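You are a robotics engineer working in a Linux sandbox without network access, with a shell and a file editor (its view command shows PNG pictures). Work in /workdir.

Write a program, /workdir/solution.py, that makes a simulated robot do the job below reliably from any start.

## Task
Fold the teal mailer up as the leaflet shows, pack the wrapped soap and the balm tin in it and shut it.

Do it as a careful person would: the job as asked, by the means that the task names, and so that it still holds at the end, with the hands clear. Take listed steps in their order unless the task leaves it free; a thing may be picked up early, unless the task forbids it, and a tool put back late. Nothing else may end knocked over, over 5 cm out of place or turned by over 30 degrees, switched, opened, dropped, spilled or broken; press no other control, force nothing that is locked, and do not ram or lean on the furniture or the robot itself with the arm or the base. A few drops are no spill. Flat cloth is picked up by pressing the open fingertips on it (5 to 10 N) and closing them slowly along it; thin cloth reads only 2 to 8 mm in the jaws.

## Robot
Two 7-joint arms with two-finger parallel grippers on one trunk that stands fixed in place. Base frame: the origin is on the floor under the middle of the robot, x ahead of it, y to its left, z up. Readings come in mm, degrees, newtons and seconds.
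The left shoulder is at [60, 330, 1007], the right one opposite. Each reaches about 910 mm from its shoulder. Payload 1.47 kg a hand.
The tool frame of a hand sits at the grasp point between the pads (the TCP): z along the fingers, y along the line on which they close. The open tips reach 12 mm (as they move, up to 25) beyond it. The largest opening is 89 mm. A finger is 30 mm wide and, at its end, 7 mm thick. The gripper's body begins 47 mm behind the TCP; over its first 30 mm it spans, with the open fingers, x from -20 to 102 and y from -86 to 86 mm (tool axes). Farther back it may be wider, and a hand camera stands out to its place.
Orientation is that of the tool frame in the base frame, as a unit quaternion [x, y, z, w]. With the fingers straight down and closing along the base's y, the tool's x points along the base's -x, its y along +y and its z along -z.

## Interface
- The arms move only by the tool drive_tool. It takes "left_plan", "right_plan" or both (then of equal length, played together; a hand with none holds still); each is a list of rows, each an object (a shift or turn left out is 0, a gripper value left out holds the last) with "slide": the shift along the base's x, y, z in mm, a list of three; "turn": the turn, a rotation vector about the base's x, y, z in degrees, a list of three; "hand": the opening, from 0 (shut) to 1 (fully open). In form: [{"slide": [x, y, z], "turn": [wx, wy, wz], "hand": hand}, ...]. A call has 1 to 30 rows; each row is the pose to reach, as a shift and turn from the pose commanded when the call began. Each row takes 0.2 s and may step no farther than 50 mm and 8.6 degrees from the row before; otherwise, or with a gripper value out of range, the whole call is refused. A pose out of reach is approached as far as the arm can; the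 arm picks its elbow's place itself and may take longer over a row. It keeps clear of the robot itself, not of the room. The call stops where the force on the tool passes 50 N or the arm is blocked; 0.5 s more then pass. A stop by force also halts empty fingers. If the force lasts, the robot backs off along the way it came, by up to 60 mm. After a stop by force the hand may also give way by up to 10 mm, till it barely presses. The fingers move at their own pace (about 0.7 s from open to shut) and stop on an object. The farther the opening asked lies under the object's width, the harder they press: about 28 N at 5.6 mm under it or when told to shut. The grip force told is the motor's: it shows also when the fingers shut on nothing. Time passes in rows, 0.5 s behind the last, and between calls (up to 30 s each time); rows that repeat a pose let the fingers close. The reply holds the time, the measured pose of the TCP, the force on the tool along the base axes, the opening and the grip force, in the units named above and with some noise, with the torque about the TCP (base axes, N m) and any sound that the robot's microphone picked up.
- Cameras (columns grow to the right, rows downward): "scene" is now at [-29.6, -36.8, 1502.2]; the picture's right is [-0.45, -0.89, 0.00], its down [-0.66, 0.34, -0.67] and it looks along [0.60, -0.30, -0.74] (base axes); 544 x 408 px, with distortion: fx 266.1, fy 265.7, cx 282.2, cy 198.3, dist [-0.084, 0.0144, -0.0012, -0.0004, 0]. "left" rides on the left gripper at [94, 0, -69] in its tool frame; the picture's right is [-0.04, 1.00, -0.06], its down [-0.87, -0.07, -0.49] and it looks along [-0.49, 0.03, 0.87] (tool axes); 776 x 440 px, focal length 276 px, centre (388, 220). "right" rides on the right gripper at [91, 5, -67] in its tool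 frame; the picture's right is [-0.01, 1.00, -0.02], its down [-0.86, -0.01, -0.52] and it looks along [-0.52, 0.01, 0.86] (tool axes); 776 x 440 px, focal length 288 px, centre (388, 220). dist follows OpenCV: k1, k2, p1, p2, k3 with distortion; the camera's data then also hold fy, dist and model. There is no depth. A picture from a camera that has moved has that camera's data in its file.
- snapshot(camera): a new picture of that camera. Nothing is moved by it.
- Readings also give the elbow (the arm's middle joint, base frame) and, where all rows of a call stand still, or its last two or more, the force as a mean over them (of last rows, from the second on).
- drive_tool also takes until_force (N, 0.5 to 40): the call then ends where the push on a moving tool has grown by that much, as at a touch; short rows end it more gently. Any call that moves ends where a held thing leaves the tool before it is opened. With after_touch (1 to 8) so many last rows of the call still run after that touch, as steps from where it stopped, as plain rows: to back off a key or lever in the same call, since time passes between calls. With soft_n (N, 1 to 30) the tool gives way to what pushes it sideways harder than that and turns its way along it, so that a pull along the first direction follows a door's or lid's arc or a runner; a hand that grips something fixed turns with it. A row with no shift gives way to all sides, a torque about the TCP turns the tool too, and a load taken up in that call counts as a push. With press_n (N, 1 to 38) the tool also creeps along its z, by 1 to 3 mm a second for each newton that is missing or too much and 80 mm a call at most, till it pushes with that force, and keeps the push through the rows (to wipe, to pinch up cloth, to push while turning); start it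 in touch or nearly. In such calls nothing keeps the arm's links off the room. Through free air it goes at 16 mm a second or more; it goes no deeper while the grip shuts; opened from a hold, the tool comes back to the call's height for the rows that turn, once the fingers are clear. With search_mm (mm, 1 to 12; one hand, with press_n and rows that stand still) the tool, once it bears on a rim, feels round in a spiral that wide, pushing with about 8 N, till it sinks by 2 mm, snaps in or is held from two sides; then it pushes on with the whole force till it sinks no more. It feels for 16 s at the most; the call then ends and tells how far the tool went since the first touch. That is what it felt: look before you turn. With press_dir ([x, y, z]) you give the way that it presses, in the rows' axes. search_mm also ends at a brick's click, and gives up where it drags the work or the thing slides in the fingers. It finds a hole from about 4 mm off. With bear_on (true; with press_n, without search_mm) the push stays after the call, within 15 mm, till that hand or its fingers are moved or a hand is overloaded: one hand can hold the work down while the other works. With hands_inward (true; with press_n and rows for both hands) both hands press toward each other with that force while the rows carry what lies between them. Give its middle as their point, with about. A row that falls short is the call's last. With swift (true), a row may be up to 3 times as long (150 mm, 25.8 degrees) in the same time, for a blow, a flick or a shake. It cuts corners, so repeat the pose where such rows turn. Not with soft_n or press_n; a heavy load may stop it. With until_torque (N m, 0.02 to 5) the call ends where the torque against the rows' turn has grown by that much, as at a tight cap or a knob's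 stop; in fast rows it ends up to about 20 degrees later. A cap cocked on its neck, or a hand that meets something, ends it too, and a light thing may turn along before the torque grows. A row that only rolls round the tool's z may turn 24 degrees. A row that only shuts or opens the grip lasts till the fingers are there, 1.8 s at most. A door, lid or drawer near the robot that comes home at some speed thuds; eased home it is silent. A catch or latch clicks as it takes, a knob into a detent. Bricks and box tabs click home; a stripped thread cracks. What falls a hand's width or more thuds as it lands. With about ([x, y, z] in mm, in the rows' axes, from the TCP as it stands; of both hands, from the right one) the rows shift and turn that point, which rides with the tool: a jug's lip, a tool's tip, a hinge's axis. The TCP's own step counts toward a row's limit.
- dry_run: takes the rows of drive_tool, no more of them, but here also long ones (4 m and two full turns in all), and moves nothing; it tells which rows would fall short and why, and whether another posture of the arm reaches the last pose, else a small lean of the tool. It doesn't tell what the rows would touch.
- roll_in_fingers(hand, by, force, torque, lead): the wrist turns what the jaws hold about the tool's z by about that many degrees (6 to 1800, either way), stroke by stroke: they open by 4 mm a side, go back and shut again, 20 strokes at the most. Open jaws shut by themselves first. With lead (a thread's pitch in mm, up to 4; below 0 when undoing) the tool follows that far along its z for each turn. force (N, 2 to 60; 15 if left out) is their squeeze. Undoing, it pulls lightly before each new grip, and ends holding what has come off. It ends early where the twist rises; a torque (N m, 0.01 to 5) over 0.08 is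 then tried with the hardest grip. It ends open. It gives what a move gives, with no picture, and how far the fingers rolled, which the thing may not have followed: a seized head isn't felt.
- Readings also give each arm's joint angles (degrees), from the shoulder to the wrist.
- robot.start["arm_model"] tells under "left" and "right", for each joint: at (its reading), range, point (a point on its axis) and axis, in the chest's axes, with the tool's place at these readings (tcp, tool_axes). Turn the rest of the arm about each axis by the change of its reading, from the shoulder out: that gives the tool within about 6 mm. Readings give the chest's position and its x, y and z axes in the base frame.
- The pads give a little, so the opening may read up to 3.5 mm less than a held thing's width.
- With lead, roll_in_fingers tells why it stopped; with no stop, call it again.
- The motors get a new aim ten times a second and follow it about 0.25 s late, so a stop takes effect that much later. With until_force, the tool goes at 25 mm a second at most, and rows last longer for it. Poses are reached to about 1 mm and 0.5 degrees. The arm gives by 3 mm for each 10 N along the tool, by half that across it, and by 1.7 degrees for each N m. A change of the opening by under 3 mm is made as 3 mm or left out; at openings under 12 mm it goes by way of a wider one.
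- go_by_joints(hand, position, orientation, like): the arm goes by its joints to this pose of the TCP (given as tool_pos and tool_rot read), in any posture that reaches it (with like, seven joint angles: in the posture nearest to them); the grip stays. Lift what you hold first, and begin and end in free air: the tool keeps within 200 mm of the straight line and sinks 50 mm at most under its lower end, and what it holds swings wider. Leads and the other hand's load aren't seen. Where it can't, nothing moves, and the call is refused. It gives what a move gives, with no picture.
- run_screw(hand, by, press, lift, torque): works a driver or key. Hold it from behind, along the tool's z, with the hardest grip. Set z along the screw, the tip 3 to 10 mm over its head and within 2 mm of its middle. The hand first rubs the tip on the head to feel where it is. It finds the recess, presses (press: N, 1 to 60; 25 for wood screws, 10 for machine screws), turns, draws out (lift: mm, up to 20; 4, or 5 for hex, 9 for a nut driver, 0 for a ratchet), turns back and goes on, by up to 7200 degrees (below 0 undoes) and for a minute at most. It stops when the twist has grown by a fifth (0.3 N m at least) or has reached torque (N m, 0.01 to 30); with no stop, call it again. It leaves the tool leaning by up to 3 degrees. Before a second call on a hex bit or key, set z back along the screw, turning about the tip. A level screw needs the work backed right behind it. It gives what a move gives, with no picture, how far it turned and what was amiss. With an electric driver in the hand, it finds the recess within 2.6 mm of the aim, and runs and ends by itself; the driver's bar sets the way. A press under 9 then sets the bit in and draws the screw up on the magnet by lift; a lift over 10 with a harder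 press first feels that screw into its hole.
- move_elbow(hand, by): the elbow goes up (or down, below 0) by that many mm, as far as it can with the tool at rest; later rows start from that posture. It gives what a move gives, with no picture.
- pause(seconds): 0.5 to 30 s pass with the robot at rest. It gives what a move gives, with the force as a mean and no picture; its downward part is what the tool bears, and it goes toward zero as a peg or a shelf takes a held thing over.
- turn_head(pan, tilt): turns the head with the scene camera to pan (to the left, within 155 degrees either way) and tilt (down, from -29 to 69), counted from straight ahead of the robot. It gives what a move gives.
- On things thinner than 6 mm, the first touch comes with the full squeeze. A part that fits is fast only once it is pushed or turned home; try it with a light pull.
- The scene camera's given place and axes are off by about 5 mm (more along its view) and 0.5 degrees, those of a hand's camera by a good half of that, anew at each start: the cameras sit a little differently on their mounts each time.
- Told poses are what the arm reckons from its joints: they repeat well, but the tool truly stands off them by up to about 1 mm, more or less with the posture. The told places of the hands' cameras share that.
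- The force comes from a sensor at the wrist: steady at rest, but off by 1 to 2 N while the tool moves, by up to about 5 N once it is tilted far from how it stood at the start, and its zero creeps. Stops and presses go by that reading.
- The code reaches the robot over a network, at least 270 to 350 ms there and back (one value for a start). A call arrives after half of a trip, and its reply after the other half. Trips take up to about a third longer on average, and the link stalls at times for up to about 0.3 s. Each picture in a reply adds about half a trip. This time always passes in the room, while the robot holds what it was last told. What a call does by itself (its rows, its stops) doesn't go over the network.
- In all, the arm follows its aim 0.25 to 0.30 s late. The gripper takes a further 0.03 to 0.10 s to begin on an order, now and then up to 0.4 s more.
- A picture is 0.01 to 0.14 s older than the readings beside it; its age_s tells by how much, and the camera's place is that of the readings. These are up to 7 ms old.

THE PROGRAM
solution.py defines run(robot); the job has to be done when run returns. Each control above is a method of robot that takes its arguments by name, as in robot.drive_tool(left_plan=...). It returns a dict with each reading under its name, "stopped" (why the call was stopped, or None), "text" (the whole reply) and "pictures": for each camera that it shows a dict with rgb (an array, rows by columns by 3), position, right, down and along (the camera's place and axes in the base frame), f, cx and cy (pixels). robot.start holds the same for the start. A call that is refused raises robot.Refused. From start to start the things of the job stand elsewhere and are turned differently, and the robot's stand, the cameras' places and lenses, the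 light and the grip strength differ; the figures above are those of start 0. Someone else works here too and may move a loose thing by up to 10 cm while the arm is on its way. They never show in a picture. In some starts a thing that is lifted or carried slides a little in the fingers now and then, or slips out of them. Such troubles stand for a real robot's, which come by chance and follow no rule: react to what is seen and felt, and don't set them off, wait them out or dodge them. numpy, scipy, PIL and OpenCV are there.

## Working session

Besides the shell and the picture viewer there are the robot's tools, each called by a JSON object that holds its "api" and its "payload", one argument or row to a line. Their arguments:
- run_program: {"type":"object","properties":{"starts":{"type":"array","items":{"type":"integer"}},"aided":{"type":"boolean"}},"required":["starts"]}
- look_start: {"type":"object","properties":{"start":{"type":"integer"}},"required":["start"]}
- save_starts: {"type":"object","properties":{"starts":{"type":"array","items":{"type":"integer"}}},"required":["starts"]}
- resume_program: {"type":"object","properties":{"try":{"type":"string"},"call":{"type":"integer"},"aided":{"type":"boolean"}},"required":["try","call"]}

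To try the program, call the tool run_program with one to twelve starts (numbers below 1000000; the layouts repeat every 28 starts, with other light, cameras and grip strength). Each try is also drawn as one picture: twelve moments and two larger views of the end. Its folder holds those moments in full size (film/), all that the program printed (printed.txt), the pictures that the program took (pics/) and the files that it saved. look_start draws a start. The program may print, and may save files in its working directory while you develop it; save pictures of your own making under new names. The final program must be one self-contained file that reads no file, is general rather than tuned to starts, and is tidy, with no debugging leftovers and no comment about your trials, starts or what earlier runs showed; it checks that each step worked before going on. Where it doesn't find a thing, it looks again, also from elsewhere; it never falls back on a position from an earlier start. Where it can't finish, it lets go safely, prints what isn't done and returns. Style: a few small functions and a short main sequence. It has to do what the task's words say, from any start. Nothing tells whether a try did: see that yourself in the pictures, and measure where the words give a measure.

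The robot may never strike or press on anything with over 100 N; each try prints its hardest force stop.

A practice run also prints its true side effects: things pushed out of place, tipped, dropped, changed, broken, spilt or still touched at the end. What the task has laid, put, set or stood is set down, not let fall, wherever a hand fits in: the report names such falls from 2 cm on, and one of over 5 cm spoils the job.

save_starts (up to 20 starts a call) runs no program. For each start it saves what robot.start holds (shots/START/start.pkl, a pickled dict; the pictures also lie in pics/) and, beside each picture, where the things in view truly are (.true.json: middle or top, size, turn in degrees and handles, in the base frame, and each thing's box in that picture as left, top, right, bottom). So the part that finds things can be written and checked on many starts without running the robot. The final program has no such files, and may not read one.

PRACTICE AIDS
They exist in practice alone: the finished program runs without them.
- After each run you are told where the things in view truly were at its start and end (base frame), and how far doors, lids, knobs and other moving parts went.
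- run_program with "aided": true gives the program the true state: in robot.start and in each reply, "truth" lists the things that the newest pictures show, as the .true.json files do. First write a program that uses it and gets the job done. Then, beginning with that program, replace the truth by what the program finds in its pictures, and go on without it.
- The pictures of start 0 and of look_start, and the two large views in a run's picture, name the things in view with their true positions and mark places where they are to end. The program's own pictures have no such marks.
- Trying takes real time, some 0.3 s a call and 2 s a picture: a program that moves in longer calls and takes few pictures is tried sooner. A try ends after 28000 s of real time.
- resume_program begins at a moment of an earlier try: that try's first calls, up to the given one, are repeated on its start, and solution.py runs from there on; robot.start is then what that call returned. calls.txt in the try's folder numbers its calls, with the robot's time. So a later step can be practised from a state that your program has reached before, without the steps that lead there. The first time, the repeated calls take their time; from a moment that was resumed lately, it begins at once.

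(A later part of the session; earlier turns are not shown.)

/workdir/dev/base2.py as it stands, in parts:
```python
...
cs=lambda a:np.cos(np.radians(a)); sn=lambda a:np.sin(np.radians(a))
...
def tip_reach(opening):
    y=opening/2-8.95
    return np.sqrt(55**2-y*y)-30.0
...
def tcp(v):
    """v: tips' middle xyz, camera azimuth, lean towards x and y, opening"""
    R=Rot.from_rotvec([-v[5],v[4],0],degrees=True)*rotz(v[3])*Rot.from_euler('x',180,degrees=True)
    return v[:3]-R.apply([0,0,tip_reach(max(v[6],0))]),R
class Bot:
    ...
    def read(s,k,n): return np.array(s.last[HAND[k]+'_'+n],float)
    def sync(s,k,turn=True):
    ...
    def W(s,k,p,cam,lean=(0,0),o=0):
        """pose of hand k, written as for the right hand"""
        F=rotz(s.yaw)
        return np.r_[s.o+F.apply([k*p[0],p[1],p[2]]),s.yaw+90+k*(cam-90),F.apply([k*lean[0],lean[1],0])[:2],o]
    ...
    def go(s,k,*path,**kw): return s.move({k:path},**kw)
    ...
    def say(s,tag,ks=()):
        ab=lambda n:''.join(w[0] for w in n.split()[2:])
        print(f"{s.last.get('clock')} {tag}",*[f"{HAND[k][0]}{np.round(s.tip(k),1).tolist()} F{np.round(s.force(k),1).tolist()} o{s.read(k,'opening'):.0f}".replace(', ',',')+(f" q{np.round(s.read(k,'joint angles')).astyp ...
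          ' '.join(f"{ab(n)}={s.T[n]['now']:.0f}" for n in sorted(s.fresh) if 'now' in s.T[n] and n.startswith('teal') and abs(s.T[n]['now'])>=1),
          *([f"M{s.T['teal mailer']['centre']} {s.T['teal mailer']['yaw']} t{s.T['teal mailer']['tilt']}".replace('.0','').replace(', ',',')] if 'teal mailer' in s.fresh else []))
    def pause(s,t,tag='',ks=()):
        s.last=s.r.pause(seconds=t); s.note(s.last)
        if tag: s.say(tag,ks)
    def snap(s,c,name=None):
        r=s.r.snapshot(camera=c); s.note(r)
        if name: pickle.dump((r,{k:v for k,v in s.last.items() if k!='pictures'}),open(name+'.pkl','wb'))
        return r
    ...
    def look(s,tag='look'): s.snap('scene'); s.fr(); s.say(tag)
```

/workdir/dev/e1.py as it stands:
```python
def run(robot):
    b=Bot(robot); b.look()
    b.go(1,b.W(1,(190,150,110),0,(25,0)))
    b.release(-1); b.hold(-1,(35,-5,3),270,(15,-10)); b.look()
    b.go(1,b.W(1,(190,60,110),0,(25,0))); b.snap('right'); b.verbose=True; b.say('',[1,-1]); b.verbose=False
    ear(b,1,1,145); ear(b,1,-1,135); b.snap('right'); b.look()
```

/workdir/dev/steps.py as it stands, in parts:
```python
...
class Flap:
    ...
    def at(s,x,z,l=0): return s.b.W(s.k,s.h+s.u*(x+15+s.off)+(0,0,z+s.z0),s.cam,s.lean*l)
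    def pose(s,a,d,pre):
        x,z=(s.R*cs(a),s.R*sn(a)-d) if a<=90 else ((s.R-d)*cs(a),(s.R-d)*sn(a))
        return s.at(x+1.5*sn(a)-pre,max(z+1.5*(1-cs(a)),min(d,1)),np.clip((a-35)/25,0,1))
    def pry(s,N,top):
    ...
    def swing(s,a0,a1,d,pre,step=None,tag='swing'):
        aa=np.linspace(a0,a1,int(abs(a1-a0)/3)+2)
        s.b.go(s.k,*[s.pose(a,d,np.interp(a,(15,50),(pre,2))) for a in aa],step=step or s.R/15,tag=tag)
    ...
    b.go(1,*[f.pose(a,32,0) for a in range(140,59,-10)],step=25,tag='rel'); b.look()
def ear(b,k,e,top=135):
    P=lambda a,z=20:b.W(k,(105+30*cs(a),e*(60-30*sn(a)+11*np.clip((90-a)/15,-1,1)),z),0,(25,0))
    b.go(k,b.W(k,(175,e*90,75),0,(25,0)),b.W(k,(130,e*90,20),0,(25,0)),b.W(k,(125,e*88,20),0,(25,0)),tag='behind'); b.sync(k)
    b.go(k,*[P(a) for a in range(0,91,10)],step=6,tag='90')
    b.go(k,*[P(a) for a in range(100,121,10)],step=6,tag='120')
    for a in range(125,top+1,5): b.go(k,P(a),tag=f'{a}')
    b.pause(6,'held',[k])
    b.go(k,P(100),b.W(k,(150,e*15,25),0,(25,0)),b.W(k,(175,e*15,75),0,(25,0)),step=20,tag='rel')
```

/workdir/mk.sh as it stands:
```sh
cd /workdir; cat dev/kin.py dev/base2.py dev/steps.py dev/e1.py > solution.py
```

```bash
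cd /workdir && cat > dev/model.py <<'E'
def rect(x0, x1, y0, y1):
    return [(x0, y0), (x1, y0), (x1, y1), (x0, y1)]


def mirrored(half):
    return half + [(-x, y) for x, y in half[::-1]]


# The cut of the card. name: (parent, direction from its crease outwards, place of the crease, outline)
PANELS = {
    'base': (None, (0, 1), 0, rect(-93, 93, -56.5, 56.5)),
    'front': ('base', (0, -1), 56.5, mirrored([(4, -104.5), (9, -108.5), (11, -114.7), (90, -114.7), (90, -56.5)])),
    'back': ('base', (0, 1), 56.5, rect(-90, 90, 56.5, 115.3)),
    'lid': ('back', (0, 1), 115.3, rect(-82, 82, 115.3, 224)),
    'tuck': ('lid', (0, 1), 224, mirrored([(77, 224), (77, 257), (74.3, 267), (67, 274.3), (57, 277)])),
}
for k in (1, -1):
    for name, parent, crease, outline in [
        ('front ear', 'front', 90, [(90, -60), (141.5, -60), (141.5, -97), (116, -111.5), (90, -112)]),
        ('back ear', 'back', 90, [(90, 60), (141.5, 60), (141.5, 97), (116, 111.5), (90, 112)]),
        ('outer', 'base', 93, rect(93, 151.5, -57.5, 57.5)),
        ('top', ('outer', k), 151.5, rect(151.5, 158.5, -55, 55)),
        ('inner', ('top', k), 158.5, [(158.5, -53), (215, -50), (215, 50), (158.5, 53)]),
        ('wing', 'lid', 82, [(82, 118), (89, 118.7), (99, 123), (111, 133), (121, 146), (132, 164), (132, 200), (82, 216)]),
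    ]:
        PANELS[name, k] = (parent, (k, 0), crease, [(k * x, y) for x, y in outline])


def placings(angles):
    """For each panel the turn and shift that take it from the flat card to its folded place."""
    out = {None: (np.eye(3), np.zeros(3))}
    for name, (parent, (ux, uy), crease, _) in PANELS.items():
        turn = Rot.from_rotvec(np.radians(angles.get(name, 0)) * np.array([uy, -ux, 0])).as_matrix()
        point = np.array([ux * crease, uy * crease, 1.5])
        R, t = out[parent]
        out[name] = (R @ turn, t + R @ (point - turn @ point))
    return out
E
cat > dev/coll.py <<'E'
import numpy as np, cv2
from scipy.spatial.transform import Rotation as Rot
from scipy.spatial import cKDTree
exec(open('/workdir/dev/kin.py').read()); exec(open('/workdir/dev/base2.py').read()); exec(open('/workdir/dev/model.py').read())
def box(x,y,z,s=3):
    g=np.stack(np.meshgrid(*[np.linspace(a,b,int(abs(b-a)/s)+2) for a,b in(x,y,z)],indexing='ij'),-1)
    return np.vstack([g[i].reshape(-1,3) for i in(0,-1)]+[g[:,i].reshape(-1,3) for i in(0,-1)]+[g[:,:,i].reshape(-1,3) for i in(0,-1)])
from functools import lru_cache
@lru_cache(None)
def hand(o):
    t=tip_reach(o); h=o/2
    fing=np.vstack([box((-15,15),(s*h,s*(h+w)),(t-a,t-b),2) for s in(1,-1) for w,a,b in((6.5,0,8),(12.5,8,42))])
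    body=[box((-15,15),(s*h,s*(h+w)),(t-a,t-b)) for s in(1,-1) for w,a,b in((22,42,52),(35,52,75))]
    body+=[box((-21,21),(-47,47),(-47,-80)),box((-37,37),(-50,50),(-80,-150))]
    a=np.linspace(0,6.28,60); body+=[np.c_[45*np.cos(a),45*np.sin(a),0*a+z] for z in range(-150,-290,-5)]
    return dict(finger=fing,body=np.vstack(body),cam=np.vstack([box((78,105),(-25,25),(-55,-88)),box((30,90),(-15,15),(-85,-130))]))
def hpts(k,p,cam,lean=(0,0),o=0):
    p,R=tcp(np.r_[k*p[0],p[1],p[2],90+k*(cam-90),k*lean[0],lean[1],o])
    return {n:p+R.apply(v) for n,v in hand(o).items()}
FL={}
for n,(_,_,_,o) in PANELS.items():
    o=np.array(o,np.float32); g=np.stack(np.meshgrid(np.arange(-216,217,2.),np.arange(-116,280,2.)),-1).reshape(-1,2)
    g=g[(g>=o.min(0)-1).all(1)&(g<=o.max(0)+1).all(1)]
    g=g[[cv2.pointPolygonTest(o,tuple(map(float,q)),False)>=0 for q in g]]; FL[n]=np.c_[g,0*g[:,0]+1.5]
def check(tag,ang,*hands,thr=12):
    T=placings(ang); out=[]; H=[hpts(*h) for h in hands]
    for h,hp in zip(hands,H):
        for part,P in hp.items():
            tr=cKDTree(P)
            if P[:,2].min()<thr and part!='finger': out.append(f'{h[0]}{part}-table {P[:,2].min():.0f}')
            for n in PANELS:
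                d=tr.query(FL[n]@T[n][0].T+T[n][1],distance_upper_bound=thr+2)[0].min()-1.5
                if d<thr: out.append(f"{h[0]}{part}-{n if isinstance(n,str) else n[0]+str(n[1])} {d:.0f}")
    if len(H)==2: out.append('hands %.0f'%cKDTree(np.vstack(list(H[0].values()))).query(np.vstack(list(H[1].values()))[::3])[0].min())
    print(tag,'; '.join(out))
E
cat > /tmp/c1.py <<'E'
exec(open('/workdir/dev/coll.py').read())
base={'front':82,'back':86,'lid':6}
hl=(-1,(35,-5,3),270,(15,-10))
for cam,lean in((0,(25,0)),(-60,(35,-10)),(-45,(35,-15)),(0,(35,-20)),(180,(45,-15))):
  print(cam,lean)
  for a,p in((0,(135,88,20)),(0,(135,72,20)),(30,(132,52,20)),(60,(122,40,20)),(90,(105,25,20)),(135,(80,25,20))):
    check(f'  {a}',{**base,('back ear',1):a},(1,p,cam,lean),hl)
E
python3 /tmp/c1.py
```

```text
0 (25, 0)
  0 -1finger-base -1; hands 159
  0 1finger-back ear1 -1; -1finger-base -1; hands 154
  30 1finger-back ear1 -1; 1finger-outer1 11; 1body-wing1 9; -1finger-base -1; hands 145
  60 1finger-back ear1 2; 1finger-outer1 11; 1body-wing1 -1; -1finger-base -1; hands 133
  90 1finger-back ear1 0; 1finger-outer1 11; 1body-wing1 -1; -1finger-base -1; hands 114
  135 1finger-base 11; 1finger-back ear1 -0; 1finger-outer1 11; 1body-back 11; 1body-lid 5; 1body-back ear1 9; 1body-wing1 -1; -1finger-base -1; hands 91
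-60 (35, -10)
  0 1finger-back ear1 6; 1body-wing1 6; -1finger-base -1; hands 157
  0 1finger-back ear1 -1; 1finger-outer1 10; 1body-wing1 6; -1finger-base -1; hands 152
  30 1finger-back ear1 -1; 1finger-outer1 8; 1finger-top1 12; -1finger-base -1; hands 143
  60 1finger-back ear1 8; 1finger-outer1 8; -1finger-base -1; hands 131
  90 1finger-back ear1 3; 1finger-outer1 8; -1finger-base -1; hands 112
  135 1finger-base 8; 1finger-back ear1 2; 1finger-outer1 9; 1body-wing1 11; 1cam-front ear1 12; -1finger-base -1; hands 87
-45 (35, -15)
  0 1finger-back ear1 7; 1body-wing1 11; -1finger-base -1; hands 151
  0 1finger-back ear1 -1; 1finger-outer1 10; -1finger-base -1; hands 147
  30 1finger-back ear1 -0; 1finger-outer1 7; 1finger-top1 10; -1finger-base -1; hands 141
  60 1finger-back ear1 6; 1finger-outer1 7; -1finger-base -1; hands 130
  90 1finger-back ear1 2; 1finger-outer1 7; -1finger-base -1; hands 113
  135 1finger-base 7; 1finger-back ear1 2; 1finger-outer1 7; 1cam-front ear1 9; -1finger-base -1; hands 88
0 (35, -20)
  0 1finger-back ear1 5; 1body-back ear1 12; -1finger-base -1; hands 161
  0 1finger-back ear1 -1; 1finger-outer1 11; 1finger-top1 12; -1finger-base -1; hands 155
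  30 1finger-back ear1 -1; 1finger-outer1 7; 1finger-top1 10; -1finger-base -1; hands 146
  60 1finger-back ear1 1; 1finger-outer1 7; -1finger-base -1; hands 134
  90 1finger-back ear1 1; 1finger-outer1 7; -1finger-base -1; hands 115
  135 1finger-base 7; 1finger-back ear1 4; 1finger-outer1 7; 1cam-inner1 10; -1finger-base -1; hands 92
180 (45, -15)
  0 1finger-back ear1 8; 1cam-wing1 -1; -1finger-base -1; hands 131
  0 1finger-back ear1 -1; 1finger-outer1 10; 1finger-top1 11; 1cam-wing1 -1; -1finger-base -1; hands 130
  30 1finger-back ear1 -1; 1finger-outer1 5; 1finger-top1 10; 1cam-wing1 7; -1finger-base -1; hands 127
  60 1finger-back ear1 4; 1finger-outer1 5; -1finger-base -1; hands 117
  90 1finger-back ear1 2; 1finger-outer1 5; -1finger-base -1; hands 101
  135 1finger-base 5; 1finger-back ear1 5; 1finger-outer1 6; 1body-wing1 6; -1finger-base -1; hands 76
```

View /workdir/runs/035_start16/film.png

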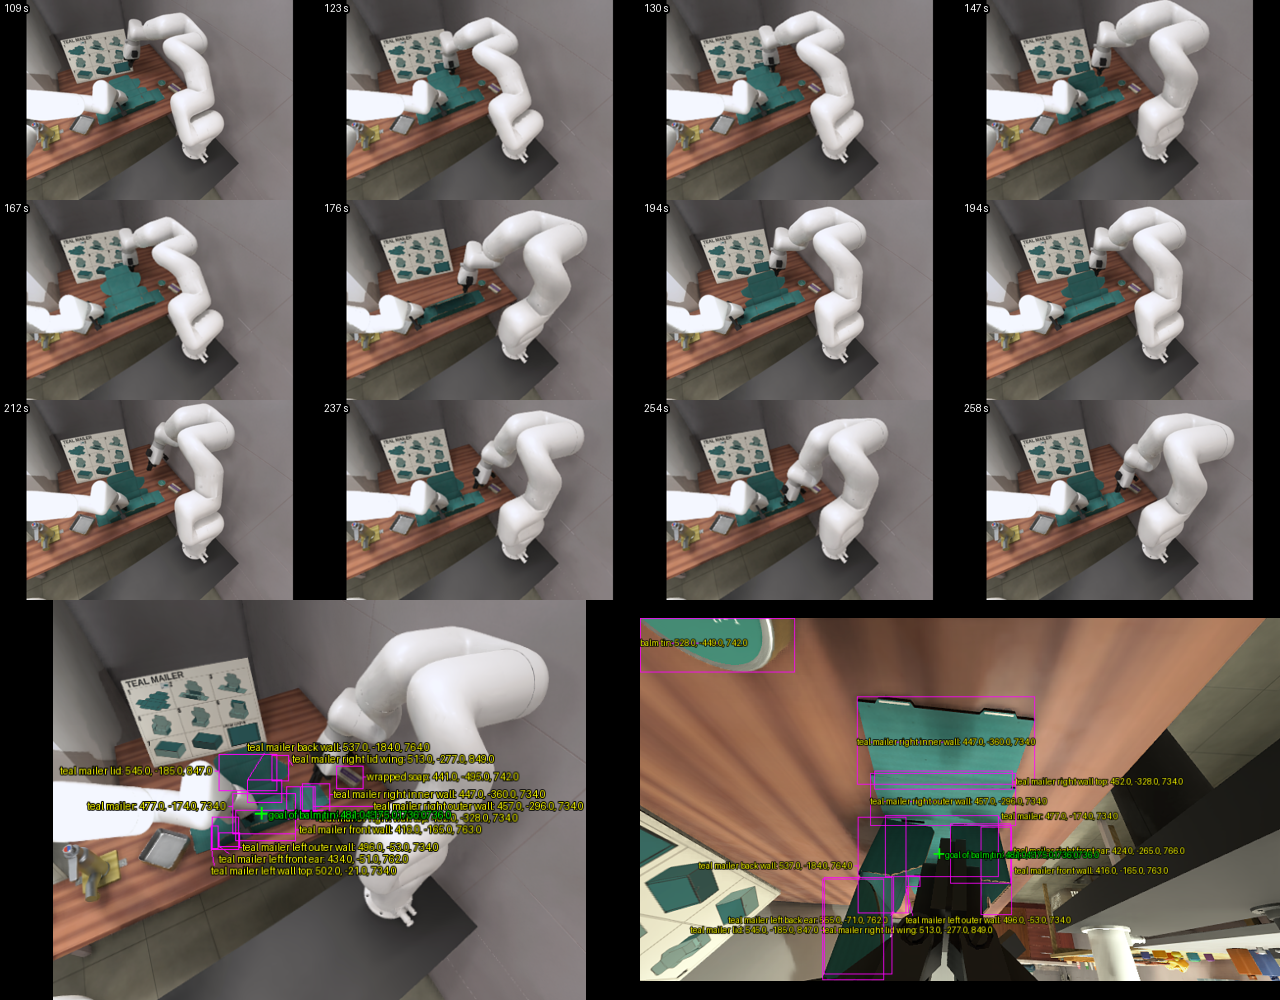

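```bash
cd /workdir && cat > /tmp/c1.py <<'E'
exec(open('/workdir/dev/coll.py').read())
base={'front':82,'back':88,'lid':8}
for cam,lean in((0,(27,-25)),(-25,(28,-22)),(-40,(28,-20)),(20,(28,-28))):
  print(cam,lean)
  for a,p in((0,(138,88,24)),(0,(138,72,24)),(30,(135,52,24)),(60,(122,38,24)),(90,(105,25,24)),(135,(80,25,24))):
    check(f'  {a}',{**base,('back ear',1):a},(1,p,cam,lean),thr=12)
  print(hpts(1,(138,88,24),cam,lean)['cam'].min(0).round(),hpts(1,(138,88,24),cam,lean)['cam'].max(0).round())
E
python3 /tmp/c1.py; sed -n 94,98p runs/035_start16/calls.txt
```

```text
0 (27, -25)
  0 1finger-back ear1 5
  0 1finger-back ear1 -1
  30 1finger-back ear1 -1; 1finger-outer1 12
  60 1finger-back ear1 -1; 1finger-outer1 12; 1body-wing1 7
  90 1finger-back ear1 -0; 1finger-outer1 12
  135 1finger-base 12; 1finger-back ear1 2; 1finger-outer1 12
[211.  15.  31.] [288.  89. 140.]
-25 (28, -22)
  0 1finger-back ear1 9
  0 1finger-back ear1 -1
  30 1finger-back ear1 0; 1finger-outer1 12
  60 1finger-back ear1 0; 1finger-outer1 12
  90 1finger-back ear1 -1; 1finger-outer1 12
  135 1finger-base 12; 1finger-back ear1 1; 1body-wing1 6
[204.  -9.  26.] [284.  57. 134.]
-40 (28, -20)
  0 1finger-back ear1 9; 1body-wing1 8
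  0 1finger-back ear1 -1
  30 1finger-back ear1 2
  60 1finger-back ear1 2
  90 1finger-back ear1 0
  135 1finger-back ear1 2; 1body-wing1 3; 1cam-front ear1 10
[197. -25.  29.] [275.  47. 135.]
20 (28, -28)
  0 1finger-back ear1 1
  0 1finger-back ear1 -1; 1body-wing1 10
  30 1finger-back ear1 -1; 1body-wing1 7
  60 1finger-back ear1 1
  90 1finger-back ear1 -1; 1body-front ear1 12
  135 1finger-back ear1 5; 1body-front ear1 9
[210.  19.  42.] [289. 115. 143.]
94 214.0 s drive_tool
95 214.2 s snapshot
96 216.6 s drive_tool
97 220.4 s drive_tool
98 222.1 s drive_tool
```

```bash
cd /workdir && python3 - <<'E'
p='/workdir/dev/steps.py'; t=open(p).read()
t=t[:t.index('def ear(')]
t+='''def ear(b,k,e):
    ori=(-15,(28,-26)) if e>0 else (0,(15,0))
    Q=lambda x,y,z=24:b.W(k,(x,e*y,z),*ori)
    b.go(k,Q(180,90,65),Q(160,90),Q(136,90)); b.sync(k); b.verbose=True; b.say('behind',[k]); b.verbose=False
    b.go(k,Q(136,70),Q(133,52),Q(121,37),Q(105,26),step=7,tag='90')
    b.go(k,Q(88,23),Q(80,26),step=5,tag='80')
    b.go(k,Q(75,29),step=3,tag='75')
    b.pause(5,'held',[k])
    b.go(k,Q(95,15),Q(140,10,35),Q(175,10,70),step=20,tag='rel')
def side(b,k):
    f=Flap(b,k,(93,0),(1,0),122,0)
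    f.pry(7,34)
    b.go(k,f.at(f.R+5,1),step=3); f.swing(1,45,5,6); f.swing(45,70,5,6)
    for a in (80,90,100,110): f.swing(a-10,a,5+(a-70)/3,0)
    b.pause(3,'held',[k])
    b.go(k,*[f.pose(a,15,0) for a in range(100,39,-10)],f.at(135,85),step=25,tag='rel')
'''
open(p,'w').write(t)
open('/workdir/dev/e1.py','w').write('''def run(robot):
    b=Bot(robot); b.look(); b.snap('right')
    ear(b,1,1); ear(b,1,-1); b.snap('right'); b.look()
    side(b,1); b.snap('right'); b.look()
''')
E
sh mk.sh
```

```text
(no output)
```

{"api": "resume_program", "payload": {
  "try": "035_start16",
  "call": 94,
  "aided": true
}}

```text
start 16: the program ran to its end; ended at 298 s after 35 calls; force stops 0; side effects: gift box is still touched; picture: runs/036_start16/film.png
truly, at the start (base frame, mm): teal mailer middle [493.0, -183.0, 734.0], turned -96.0 degrees; wrapped soap middle [441.0, -495.0, 742.0], turned 11.0 degrees; teal mailer inside top [497.0, -184.0, 736.0], turned -96.0 degrees; balm tin middle [528.0, -449.0, 742.0], turned -9.0 degrees; teal mailer left front ear middle [422.0, -60.0, 734.0], turned to -0.0 degrees (shut 90.0, open 0.0); teal mailer left outer wall middle [507.0, -61.0, 734.0], turned to -0.0 degrees (shut 90.0, open 0.0); teal mailer left wall top middle [510.0, -28.0, 734.0], turned to 0.0 degrees (shut 90.0, open 0.0); teal mailer left inner wall middle [514.0, 4.0, 734.0], turned to 0.0 degrees (shut 90.0, open 0.0); teal mailer front wall middle [408.0, -174.0, 734.0], turned to 0.0 degrees (shut 90.0, open 0.0); teal mailer left back ear middle [590.0, -78.0, 734.0], turned to 0.0 degrees (shut 90.0, open 0.0); teal mailer back wall middle [579.0, -193.0, 734.0], turned to -0.0 degrees (shut 90.0, open 0.0); scrap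 tin middle [518.0, 116.0, 746.0], turned -140.0 degrees; teal mailer right inner wall middle [473.0, -370.0, 734.0], turned to 0.0 degrees (shut 90.0, open 0.0); teal mailer right front ear middle [396.0, -288.0, 734.0], turned to -0.0 degrees (shut 90.0, open 0.0); teal mailer left lid wing middle [675.0, -99.0, 734.0], turned to 0.0 degrees (shut 90.0, open 0.0); teal mailer right outer wall middle [480.0, -305.0, 734.0], turned to -0.0 degrees (shut 90.0, open 0.0)
truly, at the end (base frame, mm): teal mailer middle [478.0, -177.0, 734.0], turned -98.0 degrees; wrapped soap middle [441.0, -495.0, 742.0], turned 11.0 degrees; teal mailer inside top [482.0, -178.0, 736.0], turned -98.0 degrees; balm tin middle [528.0, -449.0, 742.0], turned -9.0 degrees; teal mailer front wall middle [416.0, -168.0, 763.0], turned to 78.4 degrees (shut 90.0, open 0.0); teal mailer back wall middle [541.0, -186.0, 763.0], turned to 75.7 degrees (shut 90.0, open 0.0); teal mailer left outer wall middle [496.0, -55.0, 734.0], turned to 0.0 degrees (shut 90.0, open 0.0); teal mailer left front ear middle [433.0, -54.0, 762.0], turned to -0.8 degrees (shut 90.0, open 0.0); teal mailer left back ear middle [558.0, -73.0, 762.0], turned to -0.9 degrees (shut 90.0, open 0.0); teal mailer right inner wall middle [457.0, -321.0, 813.0], turned to 1.4 degrees (shut 90.0, open 0.0); teal mailer left wall top middle [500.0, -23.0, 734.0], turned to -0.0 degrees (shut 90.0, open 0.0); teal mailer lid middle [557.0, -189.0, 846.0], turned to 5.0 degrees (shut 90.0, open 0.0); teal mailer right wall top middle [459.0, -307.0, 784.0], turned to 11.3 degrees (shut 90.0, open 0.0); teal mailer right front ear middle [427.0, -264.0, 767.0], turned to 81.3 degrees (shut 90.0, open 0.0); teal mailer right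 back ear middle [504.0, -276.0, 768.0], turned to 79.5 degrees (shut 90.0, open 0.0); teal mailer right outer wall middle [462.0, -288.0, 758.0], turned to 51.4 degrees (shut 90.0, open 0.0)
truly, parts that move: teal mailer left front ear turns from 90 (shut) to 0 (open) degrees: -0 at the start, -0.8 to -0 on the way, -0.8 at the end; teal mailer left outer wall turns from 90 (shut) to 0 (open) degrees: -0 at the start, -0 to -0 on the way, 0 at the end; teal mailer left wall top turns from 90 (shut) to 0 (open) degrees: 0 at the start, -0.4 to 0 on the way, -0 at the end; teal mailer left inner wall turns from 90 (shut) to 0 (open) degrees: 0 at the start, 0 to 0.5 on the way, 0 at the end; teal mailer front wall turns from 90 (shut) to 0 (open) degrees: 0 at the start, 0 to 90.2 on the way, 78.4 at the end; teal mailer left back ear turns from 90 (shut) to 0 (open) degrees: 0 at the start, -0.9 to 0 on the way, -0.9 at the end; teal mailer back wall turns from 90 (shut) to 0 (open) degrees: -0 at the start, -0 to 92.4 on the way, 75.7 at the end; teal mailer right inner wall turns from 90 (shut) to 0 (open) degrees: 0 at the start, 0 to 13.9 on the way, 1.4 at the end
=82 l=5 rbe=130 rlw=2 M[478,-177,734] -98 t0
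224.2 75 r[75.1,29.3,24.1] F[1.3,0.2,0.3] o0 bw=78 fw=82 rbe=136 rlw=2 M[478,-177,734] -98 t0
230.0 held r[75.1,29.2,24.1] F[1.1,-0.2,0.6] o0 bw=78 fw=82 rbe=136 rlw=2 M[478,-177,734] -98 t0
232.5 rel r[174.7,9.3,69.5] F[0.8,0.5,-0.5] o0 bw=77 fw=82 rbe=80 rlw=2 M[478,-177,734] -98 t0
235.9 behind r[136.6,-89.9,25.2] F[0.9,0.2,-0.1] o0 q[-11,-7,11,161,36,28,66] bw=77 fw=82 l=5 rbe=80 M[478,-177,734] -98 t0
239.1 90 r[104.6,-25.6,23.1] F[1.9,-0.3,0.1] o0 bw=77 fw=90 rbe=80 rfe=92 rlw=2 M[478,-177,734] -98 t0
241.2 80 r[79.7,-25.0,23.1] F[1.6,0.7,0.5] o0 bw=77 fw=83 rbe=80 rfe=132 rlw=2 M[478,-177,734] -98 t0
242.4 75 r[74.6,-28.7,23.6] F[1.5,0.6,0.0] o0 bw=77 fw=80 l=5 rbe=80 rfe=140 M[478,-177,734] -98 t0
248.2 held r[74.7,-28.4,23.8] F[1.5,0.9,0.1] o0 bw=77 fw=80 l=5 rbe=80 rfe=139 M[478,-177,734] -98 t0
251.4 rel r[174.1,-9.6,69.3] F[0.6,0.6,0.1] o0 bw=77 fw=79 rbe=80 rfe=81 rlw=2 M[478,-177,734] -98 t0
251.4 look bw=77 fw=79 rbe=80 rfe=81 rlw=2 M[478,-177,734] -98 t0
261.9 slide r[231.3,0.2,-0.3] F[9.1,0.1,1.9] o0 bw=77 fw=79 l=5 rbe=80 rfe=81 M[478,-177,734] -98 t0
265.3 pry r[224.3,0.4,34.8] F[6.2,-0.0,0.9] o0 bw=77 fw=79 l=5 rbe=80 rfe=81 riw=11 row=6 rwt=12 M[478,-177,734] -98 t0
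268.7 pry r[206.1,0.5,66.8] F[0.8,0.0,0.0] o0 bw=77 fw=79 l=5 rbe=80 rlw=2 M[478,-177,734] -98 t0
274.9 let go bw=77 fw=79 l=5 rbe=80 rfe=81 M[478,-177,734] -98 t0
280.6 swing r[194.2,0.5,82.1] F[3.4,0.8,1.2] o0 bw=77 fw=79 l=5 rbe=80 riw=14 rlw=2 row=29 rwt=18 M[478,-177,734] -98 t0
283.5 swing r[150.8,0.2,110.4] F[2.2,0.6,0.3] o0 bw=77 fw=79 rbe=80 rfe=81 riw=10 rlw=1 row=58 rwt=15 M[478,-177,734] -98 t0
285.3 swing r[130.4,-0.2,112.8] F[1.6,0.7,0.3] o0 bw=76 fw=79 rbe=83 rfe=84 riw=8 rlw=1 row=70 rwt=13 M[478,-177,734] -98 t0
287.1 swing r[109.0,-0.0,111.6] F[1.5,0.3,0.3] o0 bw=76 fw=79 rbe=87 rfe=87 riw=7 rlw=1 row=82 rwt=12 M[478,-177,734] -98 t0
288.9 swing r[90.4,-0.5,107.0] F[2.4,-0.1,-0.1] o0 bw=76 fw=79 rbe=91 rfe=91 riw=8 rlw=1 row=91 rwt=14 M[478,-177,734] -98 t0
290.8 swing r[73.3,0.3,100.0] F[3.2,1.0,0.6] o0 bw=76 fw=78 l=5 rbe=104 rfe=107 riw=13 rlw=1 row=94 rwt=25 M[478,-177,734] -98 t0
294.6 held r[73.5,0.2,100.0] F[2.3,1.5,1.2] o0 bw=76 fw=78 l=5 rbe=103 rfe=106 riw=13 rlw=1 row=93 rwt=25 M[478,-177,734] -98 t0
297.2 rel r[245.1,0.4,85.2] F[0.9,0.5,-0.5] o0 bw=76 fw=78 l=5 rbe=80 rfe=81 riw=1 row=51 rwt=11 M[478,-177,734] -98 t0
297.2 look bw=76 fw=78 l=5 rbe=80 rfe=81 riw=1 row=51 rwt=11 M[478,-177,734] -98 t0
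```

```bash
cd /workdir && cat > /tmp/c1.py <<'E'
exec(open('/workdir/dev/coll.py').read())
base={'front':82,'back':88,'lid':6,('front ear',1):90,('back ear',1):90,('outer',1):90}
hl=(-1,(35,-5,3),270,(15,-10))
for y,cam,lean in((-15,90,(0,-25)),(-25,90,(0,-20)),(0,270,(0,0))):
  print(cam,lean)
  for f,x,z,o in((0,124,105,45),(45,92,94,45),(90,78,65,45),(135,77,32,38),(180,89.5,18,10)):
    check(f'  {f}',{**base,('top',1):f/2,('inner',1):f/2},(1,(x,y,z),cam,lean,o),hl,thr=10)
E
python3 /tmp/c1.py | sed 's/-1finger-base -1; //'; tail -1 runs/036_start16/calls.txt; head -4 runs/036_start16/printed.txt
```

```text
90 (0, -25)
  0 1finger-inner1 -1; hands 86
  45 1finger-inner1 -1; 1cam-tuck -0; hands 52
  90 1finger-front ear1 10; 1finger-outer1 6; 1finger-top1 6; 1finger-inner1 -1; 1cam-tuck 2; hands 33
  135 1finger-front ear1 5; 1finger-back ear1 9; 1finger-outer1 2; 1finger-top1 2; 1finger-inner1 -1; 1body-front ear1 8; 1body-outer1 5; 1body-top1 3; 1body-inner1 9; 1cam-lid 4; 1cam-wing1 4; hands 30
  180 1finger-base 9; 1finger-front ear1 3; 1finger-back ear1 8; 1finger-outer1 0; 1finger-top1 1; 1finger-inner1 0; 1body-front ear1 3; 1body-outer1 0; 1body-top1 1; 1body-inner1 0; 1cam-lid 5; 1cam-wing1 5; hands 50
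90 (0, -20)
  0 1finger-inner1 -1; hands 87
  45 1finger-inner1 -1; 1cam-tuck 0; hands 53
  90 1finger-front ear1 9; 1finger-outer1 6; 1finger-top1 6; 1finger-inner1 -1; 1cam-lid 6; 1cam-tuck 2; hands 33
  135 1finger-front ear1 5; 1finger-outer1 2; 1finger-top1 2; 1finger-inner1 -1; 1body-outer1 7; 1body-top1 6; 1cam-lid 5; 1cam-wing1 5; hands 31
  180 1finger-base 10; 1finger-front 9; 1finger-front ear1 3; 1finger-outer1 0; 1finger-top1 1; 1finger-inner1 0; 1body-front 7; 1body-front ear1 3; 1body-outer1 0; 1body-top1 1; 1body-inner1 0; 1cam-lid 6; 1cam-wing1 6; hands 51
270 (0, 0)
  0 1finger-inner1 -1; 1body-tuck 10; hands 87
  45 1finger-inner1 -1; 1body-tuck 9; hands 54
  90 1finger-outer1 8; 1finger-top1 8; 1finger-inner1 -1; 1body-tuck 9; hands 34
  135 1finger-front ear1 5; 1finger-back ear1 5; 1finger-outer1 2; 1finger-top1 2; 1finger-inner1 -1; 1body-tuck 2; hands 31
  180 1finger-front ear1 3; 1finger-back ear1 3; 1finger-outer1 0; 1finger-top1 0; 1finger-inner1 0; 1body-tuck 4; 1body-front ear1 9; 1body-outer1 1; 1body-top1 1; 1body-inner1 1; hands 51
129 297.9 s snapshot
214.0 look bw=79 fw=82 l=5 rlw=2 M[478,-177,734] -98 t0
217.6 behind r[136.3,89.8,23.8] F[0.5,0.7,-0.1] o0 q[-7,17,2,137,94,25,19] bw=79 fw=82 l=5 rlw=2 M[478,-177,734] -98 t0
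220.8 90 r[104.3,25.7,23.5] F[2.0,0.4,0.7] o0 bw=92 fw=82 l=5 rbe=92 rlw=2 M[478,-177,734] -98 t0
222.8 80 r[79.4,26.2,24.1] F[1.8,0.3,0.5] o0 bw=82 fw=82 l=5 rbe=130 rlw=2 M[478,-177,734] -98 t0
```

```bash
cd /workdir && cat >> dev/steps.py <<'E'
def roll(b,k,cam=90,lean=(0,-20),y=-20):
    Q=lambda x,z,o=45:b.W(k,(x,y,z),cam,lean,o)
    def face(f,r=38):
        a=min(90,.65*f); return 93-7*sn(a)-r*sn(f)+1.5*cs(f),60+7*cs(a)+r*cs(f)+1.5*sn(f)+15*sn(-lean[1])
    b.go(k,b.W(k,(220,y,120),0)); b.go(k,Q(220,120),Q(210,92)); b.sync(k); b.verbose=True; b.say('',[k]); b.verbose=False
    b.go(k,Q(170,100),Q(125,108),step=8,tag='up')
    b.go(k,*[Q(face(f)[0]+29,face(f)[1]) for f in range(0,46,15)],step=5,tag='45')
    b.go(k,*[Q(face(f)[0]+29,face(f)[1]) for f in range(60,91,15)],step=5,tag='90')
    for f in range(105,166,15):
        x,z=face(f); b.go(k,Q((x+97)/2,z,97-x),step=4,tag=f'{f}')
    b.go(k,*[Q(89.5,30,0)]*4,tag='pinch')
    b.pause(2,'wait',[k])
    b.go(k,*[Q(89.5,30,30)]*4,tag='open')
    b.go(k,Q(89.5,90,30),Q(150,120,30),tag='out')
E
cat > dev/e1.py <<'E'
def run(robot):
    b=Bot(robot); b.look(); b.snap('right')
    roll(b,1); b.snap('right'); b.snap('left'); b.look()
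E
sh mk.sh
```

```text
(no output)
```

{"api": "resume_program", "payload": {
  "try": "036_start16",
  "call": 127,
  "aided": true
}}

```text
start 16: the program ran to its end; ended at 330 s after 19 calls; force stops 0; side effects: gift box is still touched; picture: runs/037_start16/film.png
truly, at the start (base frame, mm): teal mailer middle [493.0, -183.0, 734.0], turned -96.0 degrees; wrapped soap middle [441.0, -495.0, 742.0], turned 11.0 degrees; teal mailer inside top [497.0, -184.0, 736.0], turned -96.0 degrees; balm tin middle [528.0, -449.0, 742.0], turned -9.0 degrees; teal mailer left front ear middle [422.0, -60.0, 734.0], turned to -0.0 degrees (shut 90.0, open 0.0); teal mailer left outer wall middle [507.0, -61.0, 734.0], turned to -0.0 degrees (shut 90.0, open 0.0); teal mailer left wall top middle [510.0, -28.0, 734.0], turned to 0.0 degrees (shut 90.0, open 0.0); teal mailer left inner wall middle [514.0, 4.0, 734.0], turned to 0.0 degrees (shut 90.0, open 0.0); teal mailer front wall middle [408.0, -174.0, 734.0], turned to 0.0 degrees (shut 90.0, open 0.0); teal mailer left back ear middle [590.0, -78.0, 734.0], turned to 0.0 degrees (shut 90.0, open 0.0); teal mailer back wall middle [579.0, -193.0, 734.0], turned to -0.0 degrees (shut 90.0, open 0.0); scrap tin middle [518.0, 116.0, 746.0], turned -140.0 degrees; teal mailer right inner wall middle [473.0, -370.0, 734.0], turned to 0.0 degrees (shut 90.0, open 0.0); teal mailer right front ear middle [396.0, -288.0, 734.0], turned to -0.0 degrees (shut 90.0, open 0.0); teal mailer left lid wing middle [675.0, -99.0, 734.0], turned to 0.0 degrees (shut 90.0, open 0.0); teal mailer right outer wall middle [480.0, -305.0, 734.0], turned to -0.0 degrees (shut 90.0, open 0.0)
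truly, at the end (base frame, mm): teal mailer middle [478.0, -177.0, 734.0], turned -98.0 degrees; wrapped soap middle [441.0, -495.0, 742.0], turned 11.0 degrees; teal mailer inside top [482.0, -178.0, 736.0], turned -98.0 degrees; balm tin middle [528.0, -449.0, 742.0], turned -9.0 degrees; teal mailer front wall middle [417.0, -168.0, 763.0], turned to 79.4 degrees (shut 90.0, open 0.0); teal mailer back wall middle [539.0, -186.0, 763.0], turned to 79.2 degrees (shut 90.0, open 0.0); teal mailer left outer wall middle [496.0, -55.0, 734.0], turned to 0.0 degrees (shut 90.0, open 0.0); teal mailer right inner wall middle [463.0, -281.0, 802.0], turned to 66.7 degrees (shut 90.0, open 0.0); teal mailer left front ear middle [433.0, -55.0, 762.0], turned to -0.8 degrees (shut 90.0, open 0.0); teal mailer right wall top middle [459.0, -305.0, 785.0], turned to 31.3 degrees (shut 90.0, open 0.0); teal mailer left back ear middle [556.0, -73.0, 762.0], turned to -0.9 degrees (shut 90.0, open 0.0); teal mailer right lid wing middle [535.0, -290.0, 848.0], turned to 1.4 degrees (shut 90.0, open 0.0); teal mailer left wall top middle [500.0, -23.0, 734.0], turned to -0.0 degrees (shut 90.0, open 0.0); teal mailer lid middle [550.0, -188.0, 847.0], turned to 5.0 degrees (shut 90.0, open 0.0); teal mailer right front ear middle [427.0, -265.0, 767.0], turned to 81.3 degrees (shut 90.0, open 0.0); teal mailer right outer wall middle [462.0, -287.0, 758.0], turned to 52.5 degrees (shut 90.0, open 0.0)
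truly, parts that move: teal mailer left front ear turns from 90 (shut) to 0 (open) degrees: -0 at the start, -0.8 to -0 on the way, -0.8 at the end; teal mailer left outer wall turns from 90 (shut) to 0 (open) degrees: -0 at the start, -0 to -0 on the way, 0 at the end; teal mailer left wall top turns from 90 (shut) to 0 (open) degrees: 0 at the start, 0 to 0 on the way, -0 at the end; teal mailer left inner wall turns from 90 (shut) to 0 (open) degrees: 0 at the start, 0 to 0 on the way, 0 at the end; teal mailer front wall turns from 90 (shut) to 0 (open) degrees: 0 at the start, 0 to 90.2 on the way, 79.4 at the end; teal mailer left back ear turns from 90 (shut) to 0 (open) degrees: 0 at the start, -0.9 to 0 on the way, -0.9 at the end; teal mailer back wall turns from 90 (shut) to 0 (open) degrees: -0 at the start, -0 to 92.4 on the way, 79.2 at the end; teal mailer right inner wall turns from 90 (shut) to 0 (open) degrees: 0 at the start, 0 to 115.4 on the way, 66.7 at the end
297.2 look bw=76 fw=78 l=5 rbe=80 rfe=81 riw=1 rwt=11 M[478,-177,734] -98 t0
303.2  r[209.3,-20.2,91.9] F[0.3,0.5,-0.5] o45 q[0,-18,-10,166,-9,12,6] bw=76 fw=78 l=5 rbe=80 rfe=81 riw=1 rlw=1 row=51 rwt=11 M[478,-177,734] -98 t0
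306.4 up r[124.9,-19.5,107.9] F[1.1,-0.0,-0.2] o44 bw=75 fw=78 l=5 rbe=88 rfe=88 riw=3 rlw=1 row=86 rwt=14 M[478,-177,734] -98 t0
309.2 45 r[93.0,-19.6,99.6] F[1.9,1.6,1.5] o44 bw=75 fw=78 l=5 rbe=94 rfe=95 riw=12 rlw=1 row=91 rwt=28 M[478,-177,734] -98 t0
311.9 90 r[77.9,-20.0,70.3] F[1.8,0.3,2.6] o45 bw=76 fw=78 l=5 rbe=100 rfe=98 riw=28 rlw=1 row=92 rwt=59 M[478,-177,734] -98 t0
313.3 105 r[73.0,-19.4,60.2] F[1.7,1.0,2.6] o48 bw=76 fw=78 l=5 rbe=102 rfe=100 riw=39 rlw=1 row=92 rwt=62 M[478,-177,734] -98 t0
314.7 120 r[73.5,-19.3,50.4] F[0.8,1.0,3.7] o46 bw=76 fw=78 l=5 rbe=100 rfe=100 riw=63 rlw=1 row=92 rwt=56 M[478,-177,734] -98 t0
316.2 135 r[75.5,-19.1,41.7] F[-1.1,-1.2,8.0] o40 bw=76 fw=78 l=5 rbe=97 rfe=97 riw=87 rlw=1 row=92 rwt=50 M[478,-177,734] -98 t0
317.4 150 r[78.3,-18.8,39.0] F[-0.2,-5.2,23.2] o35 bw=76 fw=78 l=5 rbe=94 rfe=94 riw=102 rlw=1 row=91 rwt=45 M[478,-177,734] -98 t0
319.1 165 r[83.1,-18.0,35.5] F[0.5,-3.7,23.7] o25 bw=76 fw=78 l=5 rbe=89 rfe=89 riw=109 rlw=1 row=89 rwt=44 M[478,-177,734] -98 t0
320.7 pinch r[84.5,-17.9,33.9] F[-6.3,0.5,9.3] o22 bw=77 fw=78 l=5 rbe=89 rfe=89 riw=113 rlw=1 row=90 rwt=44 M[478,-177,734] -98 t0
323.5 wait r[85.4,-17.7,33.3] F[-6.1,2.2,5.4] o20 bw=78 fw=79 l=5 rbe=89 rfe=89 riw=115 rlw=1 row=90 rwt=46 M[478,-177,734] -98 t0
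326.2 open r[88.1,-19.3,30.1] F[-1.3,1.5,2.5] o30 bw=79 fw=79 l=5 rbe=89 rfe=89 riw=112 rlw=1 row=90 rwt=48 M[478,-177,734] -98 t0
328.9 out r[150.4,-19.6,119.7] F[0.9,0.2,-0.1] o30 bw=79 fw=79 l=5 rbe=80 rfe=81 riw=67 rlw=1 row=52 rwt=31 M[478,-177,734] -98 t0
328.9 look bw=79 fw=79 l=5 rfe=81 riw=67 rlw=1 row=52 rwt=31 M[478,-177,734] -98 t0
```

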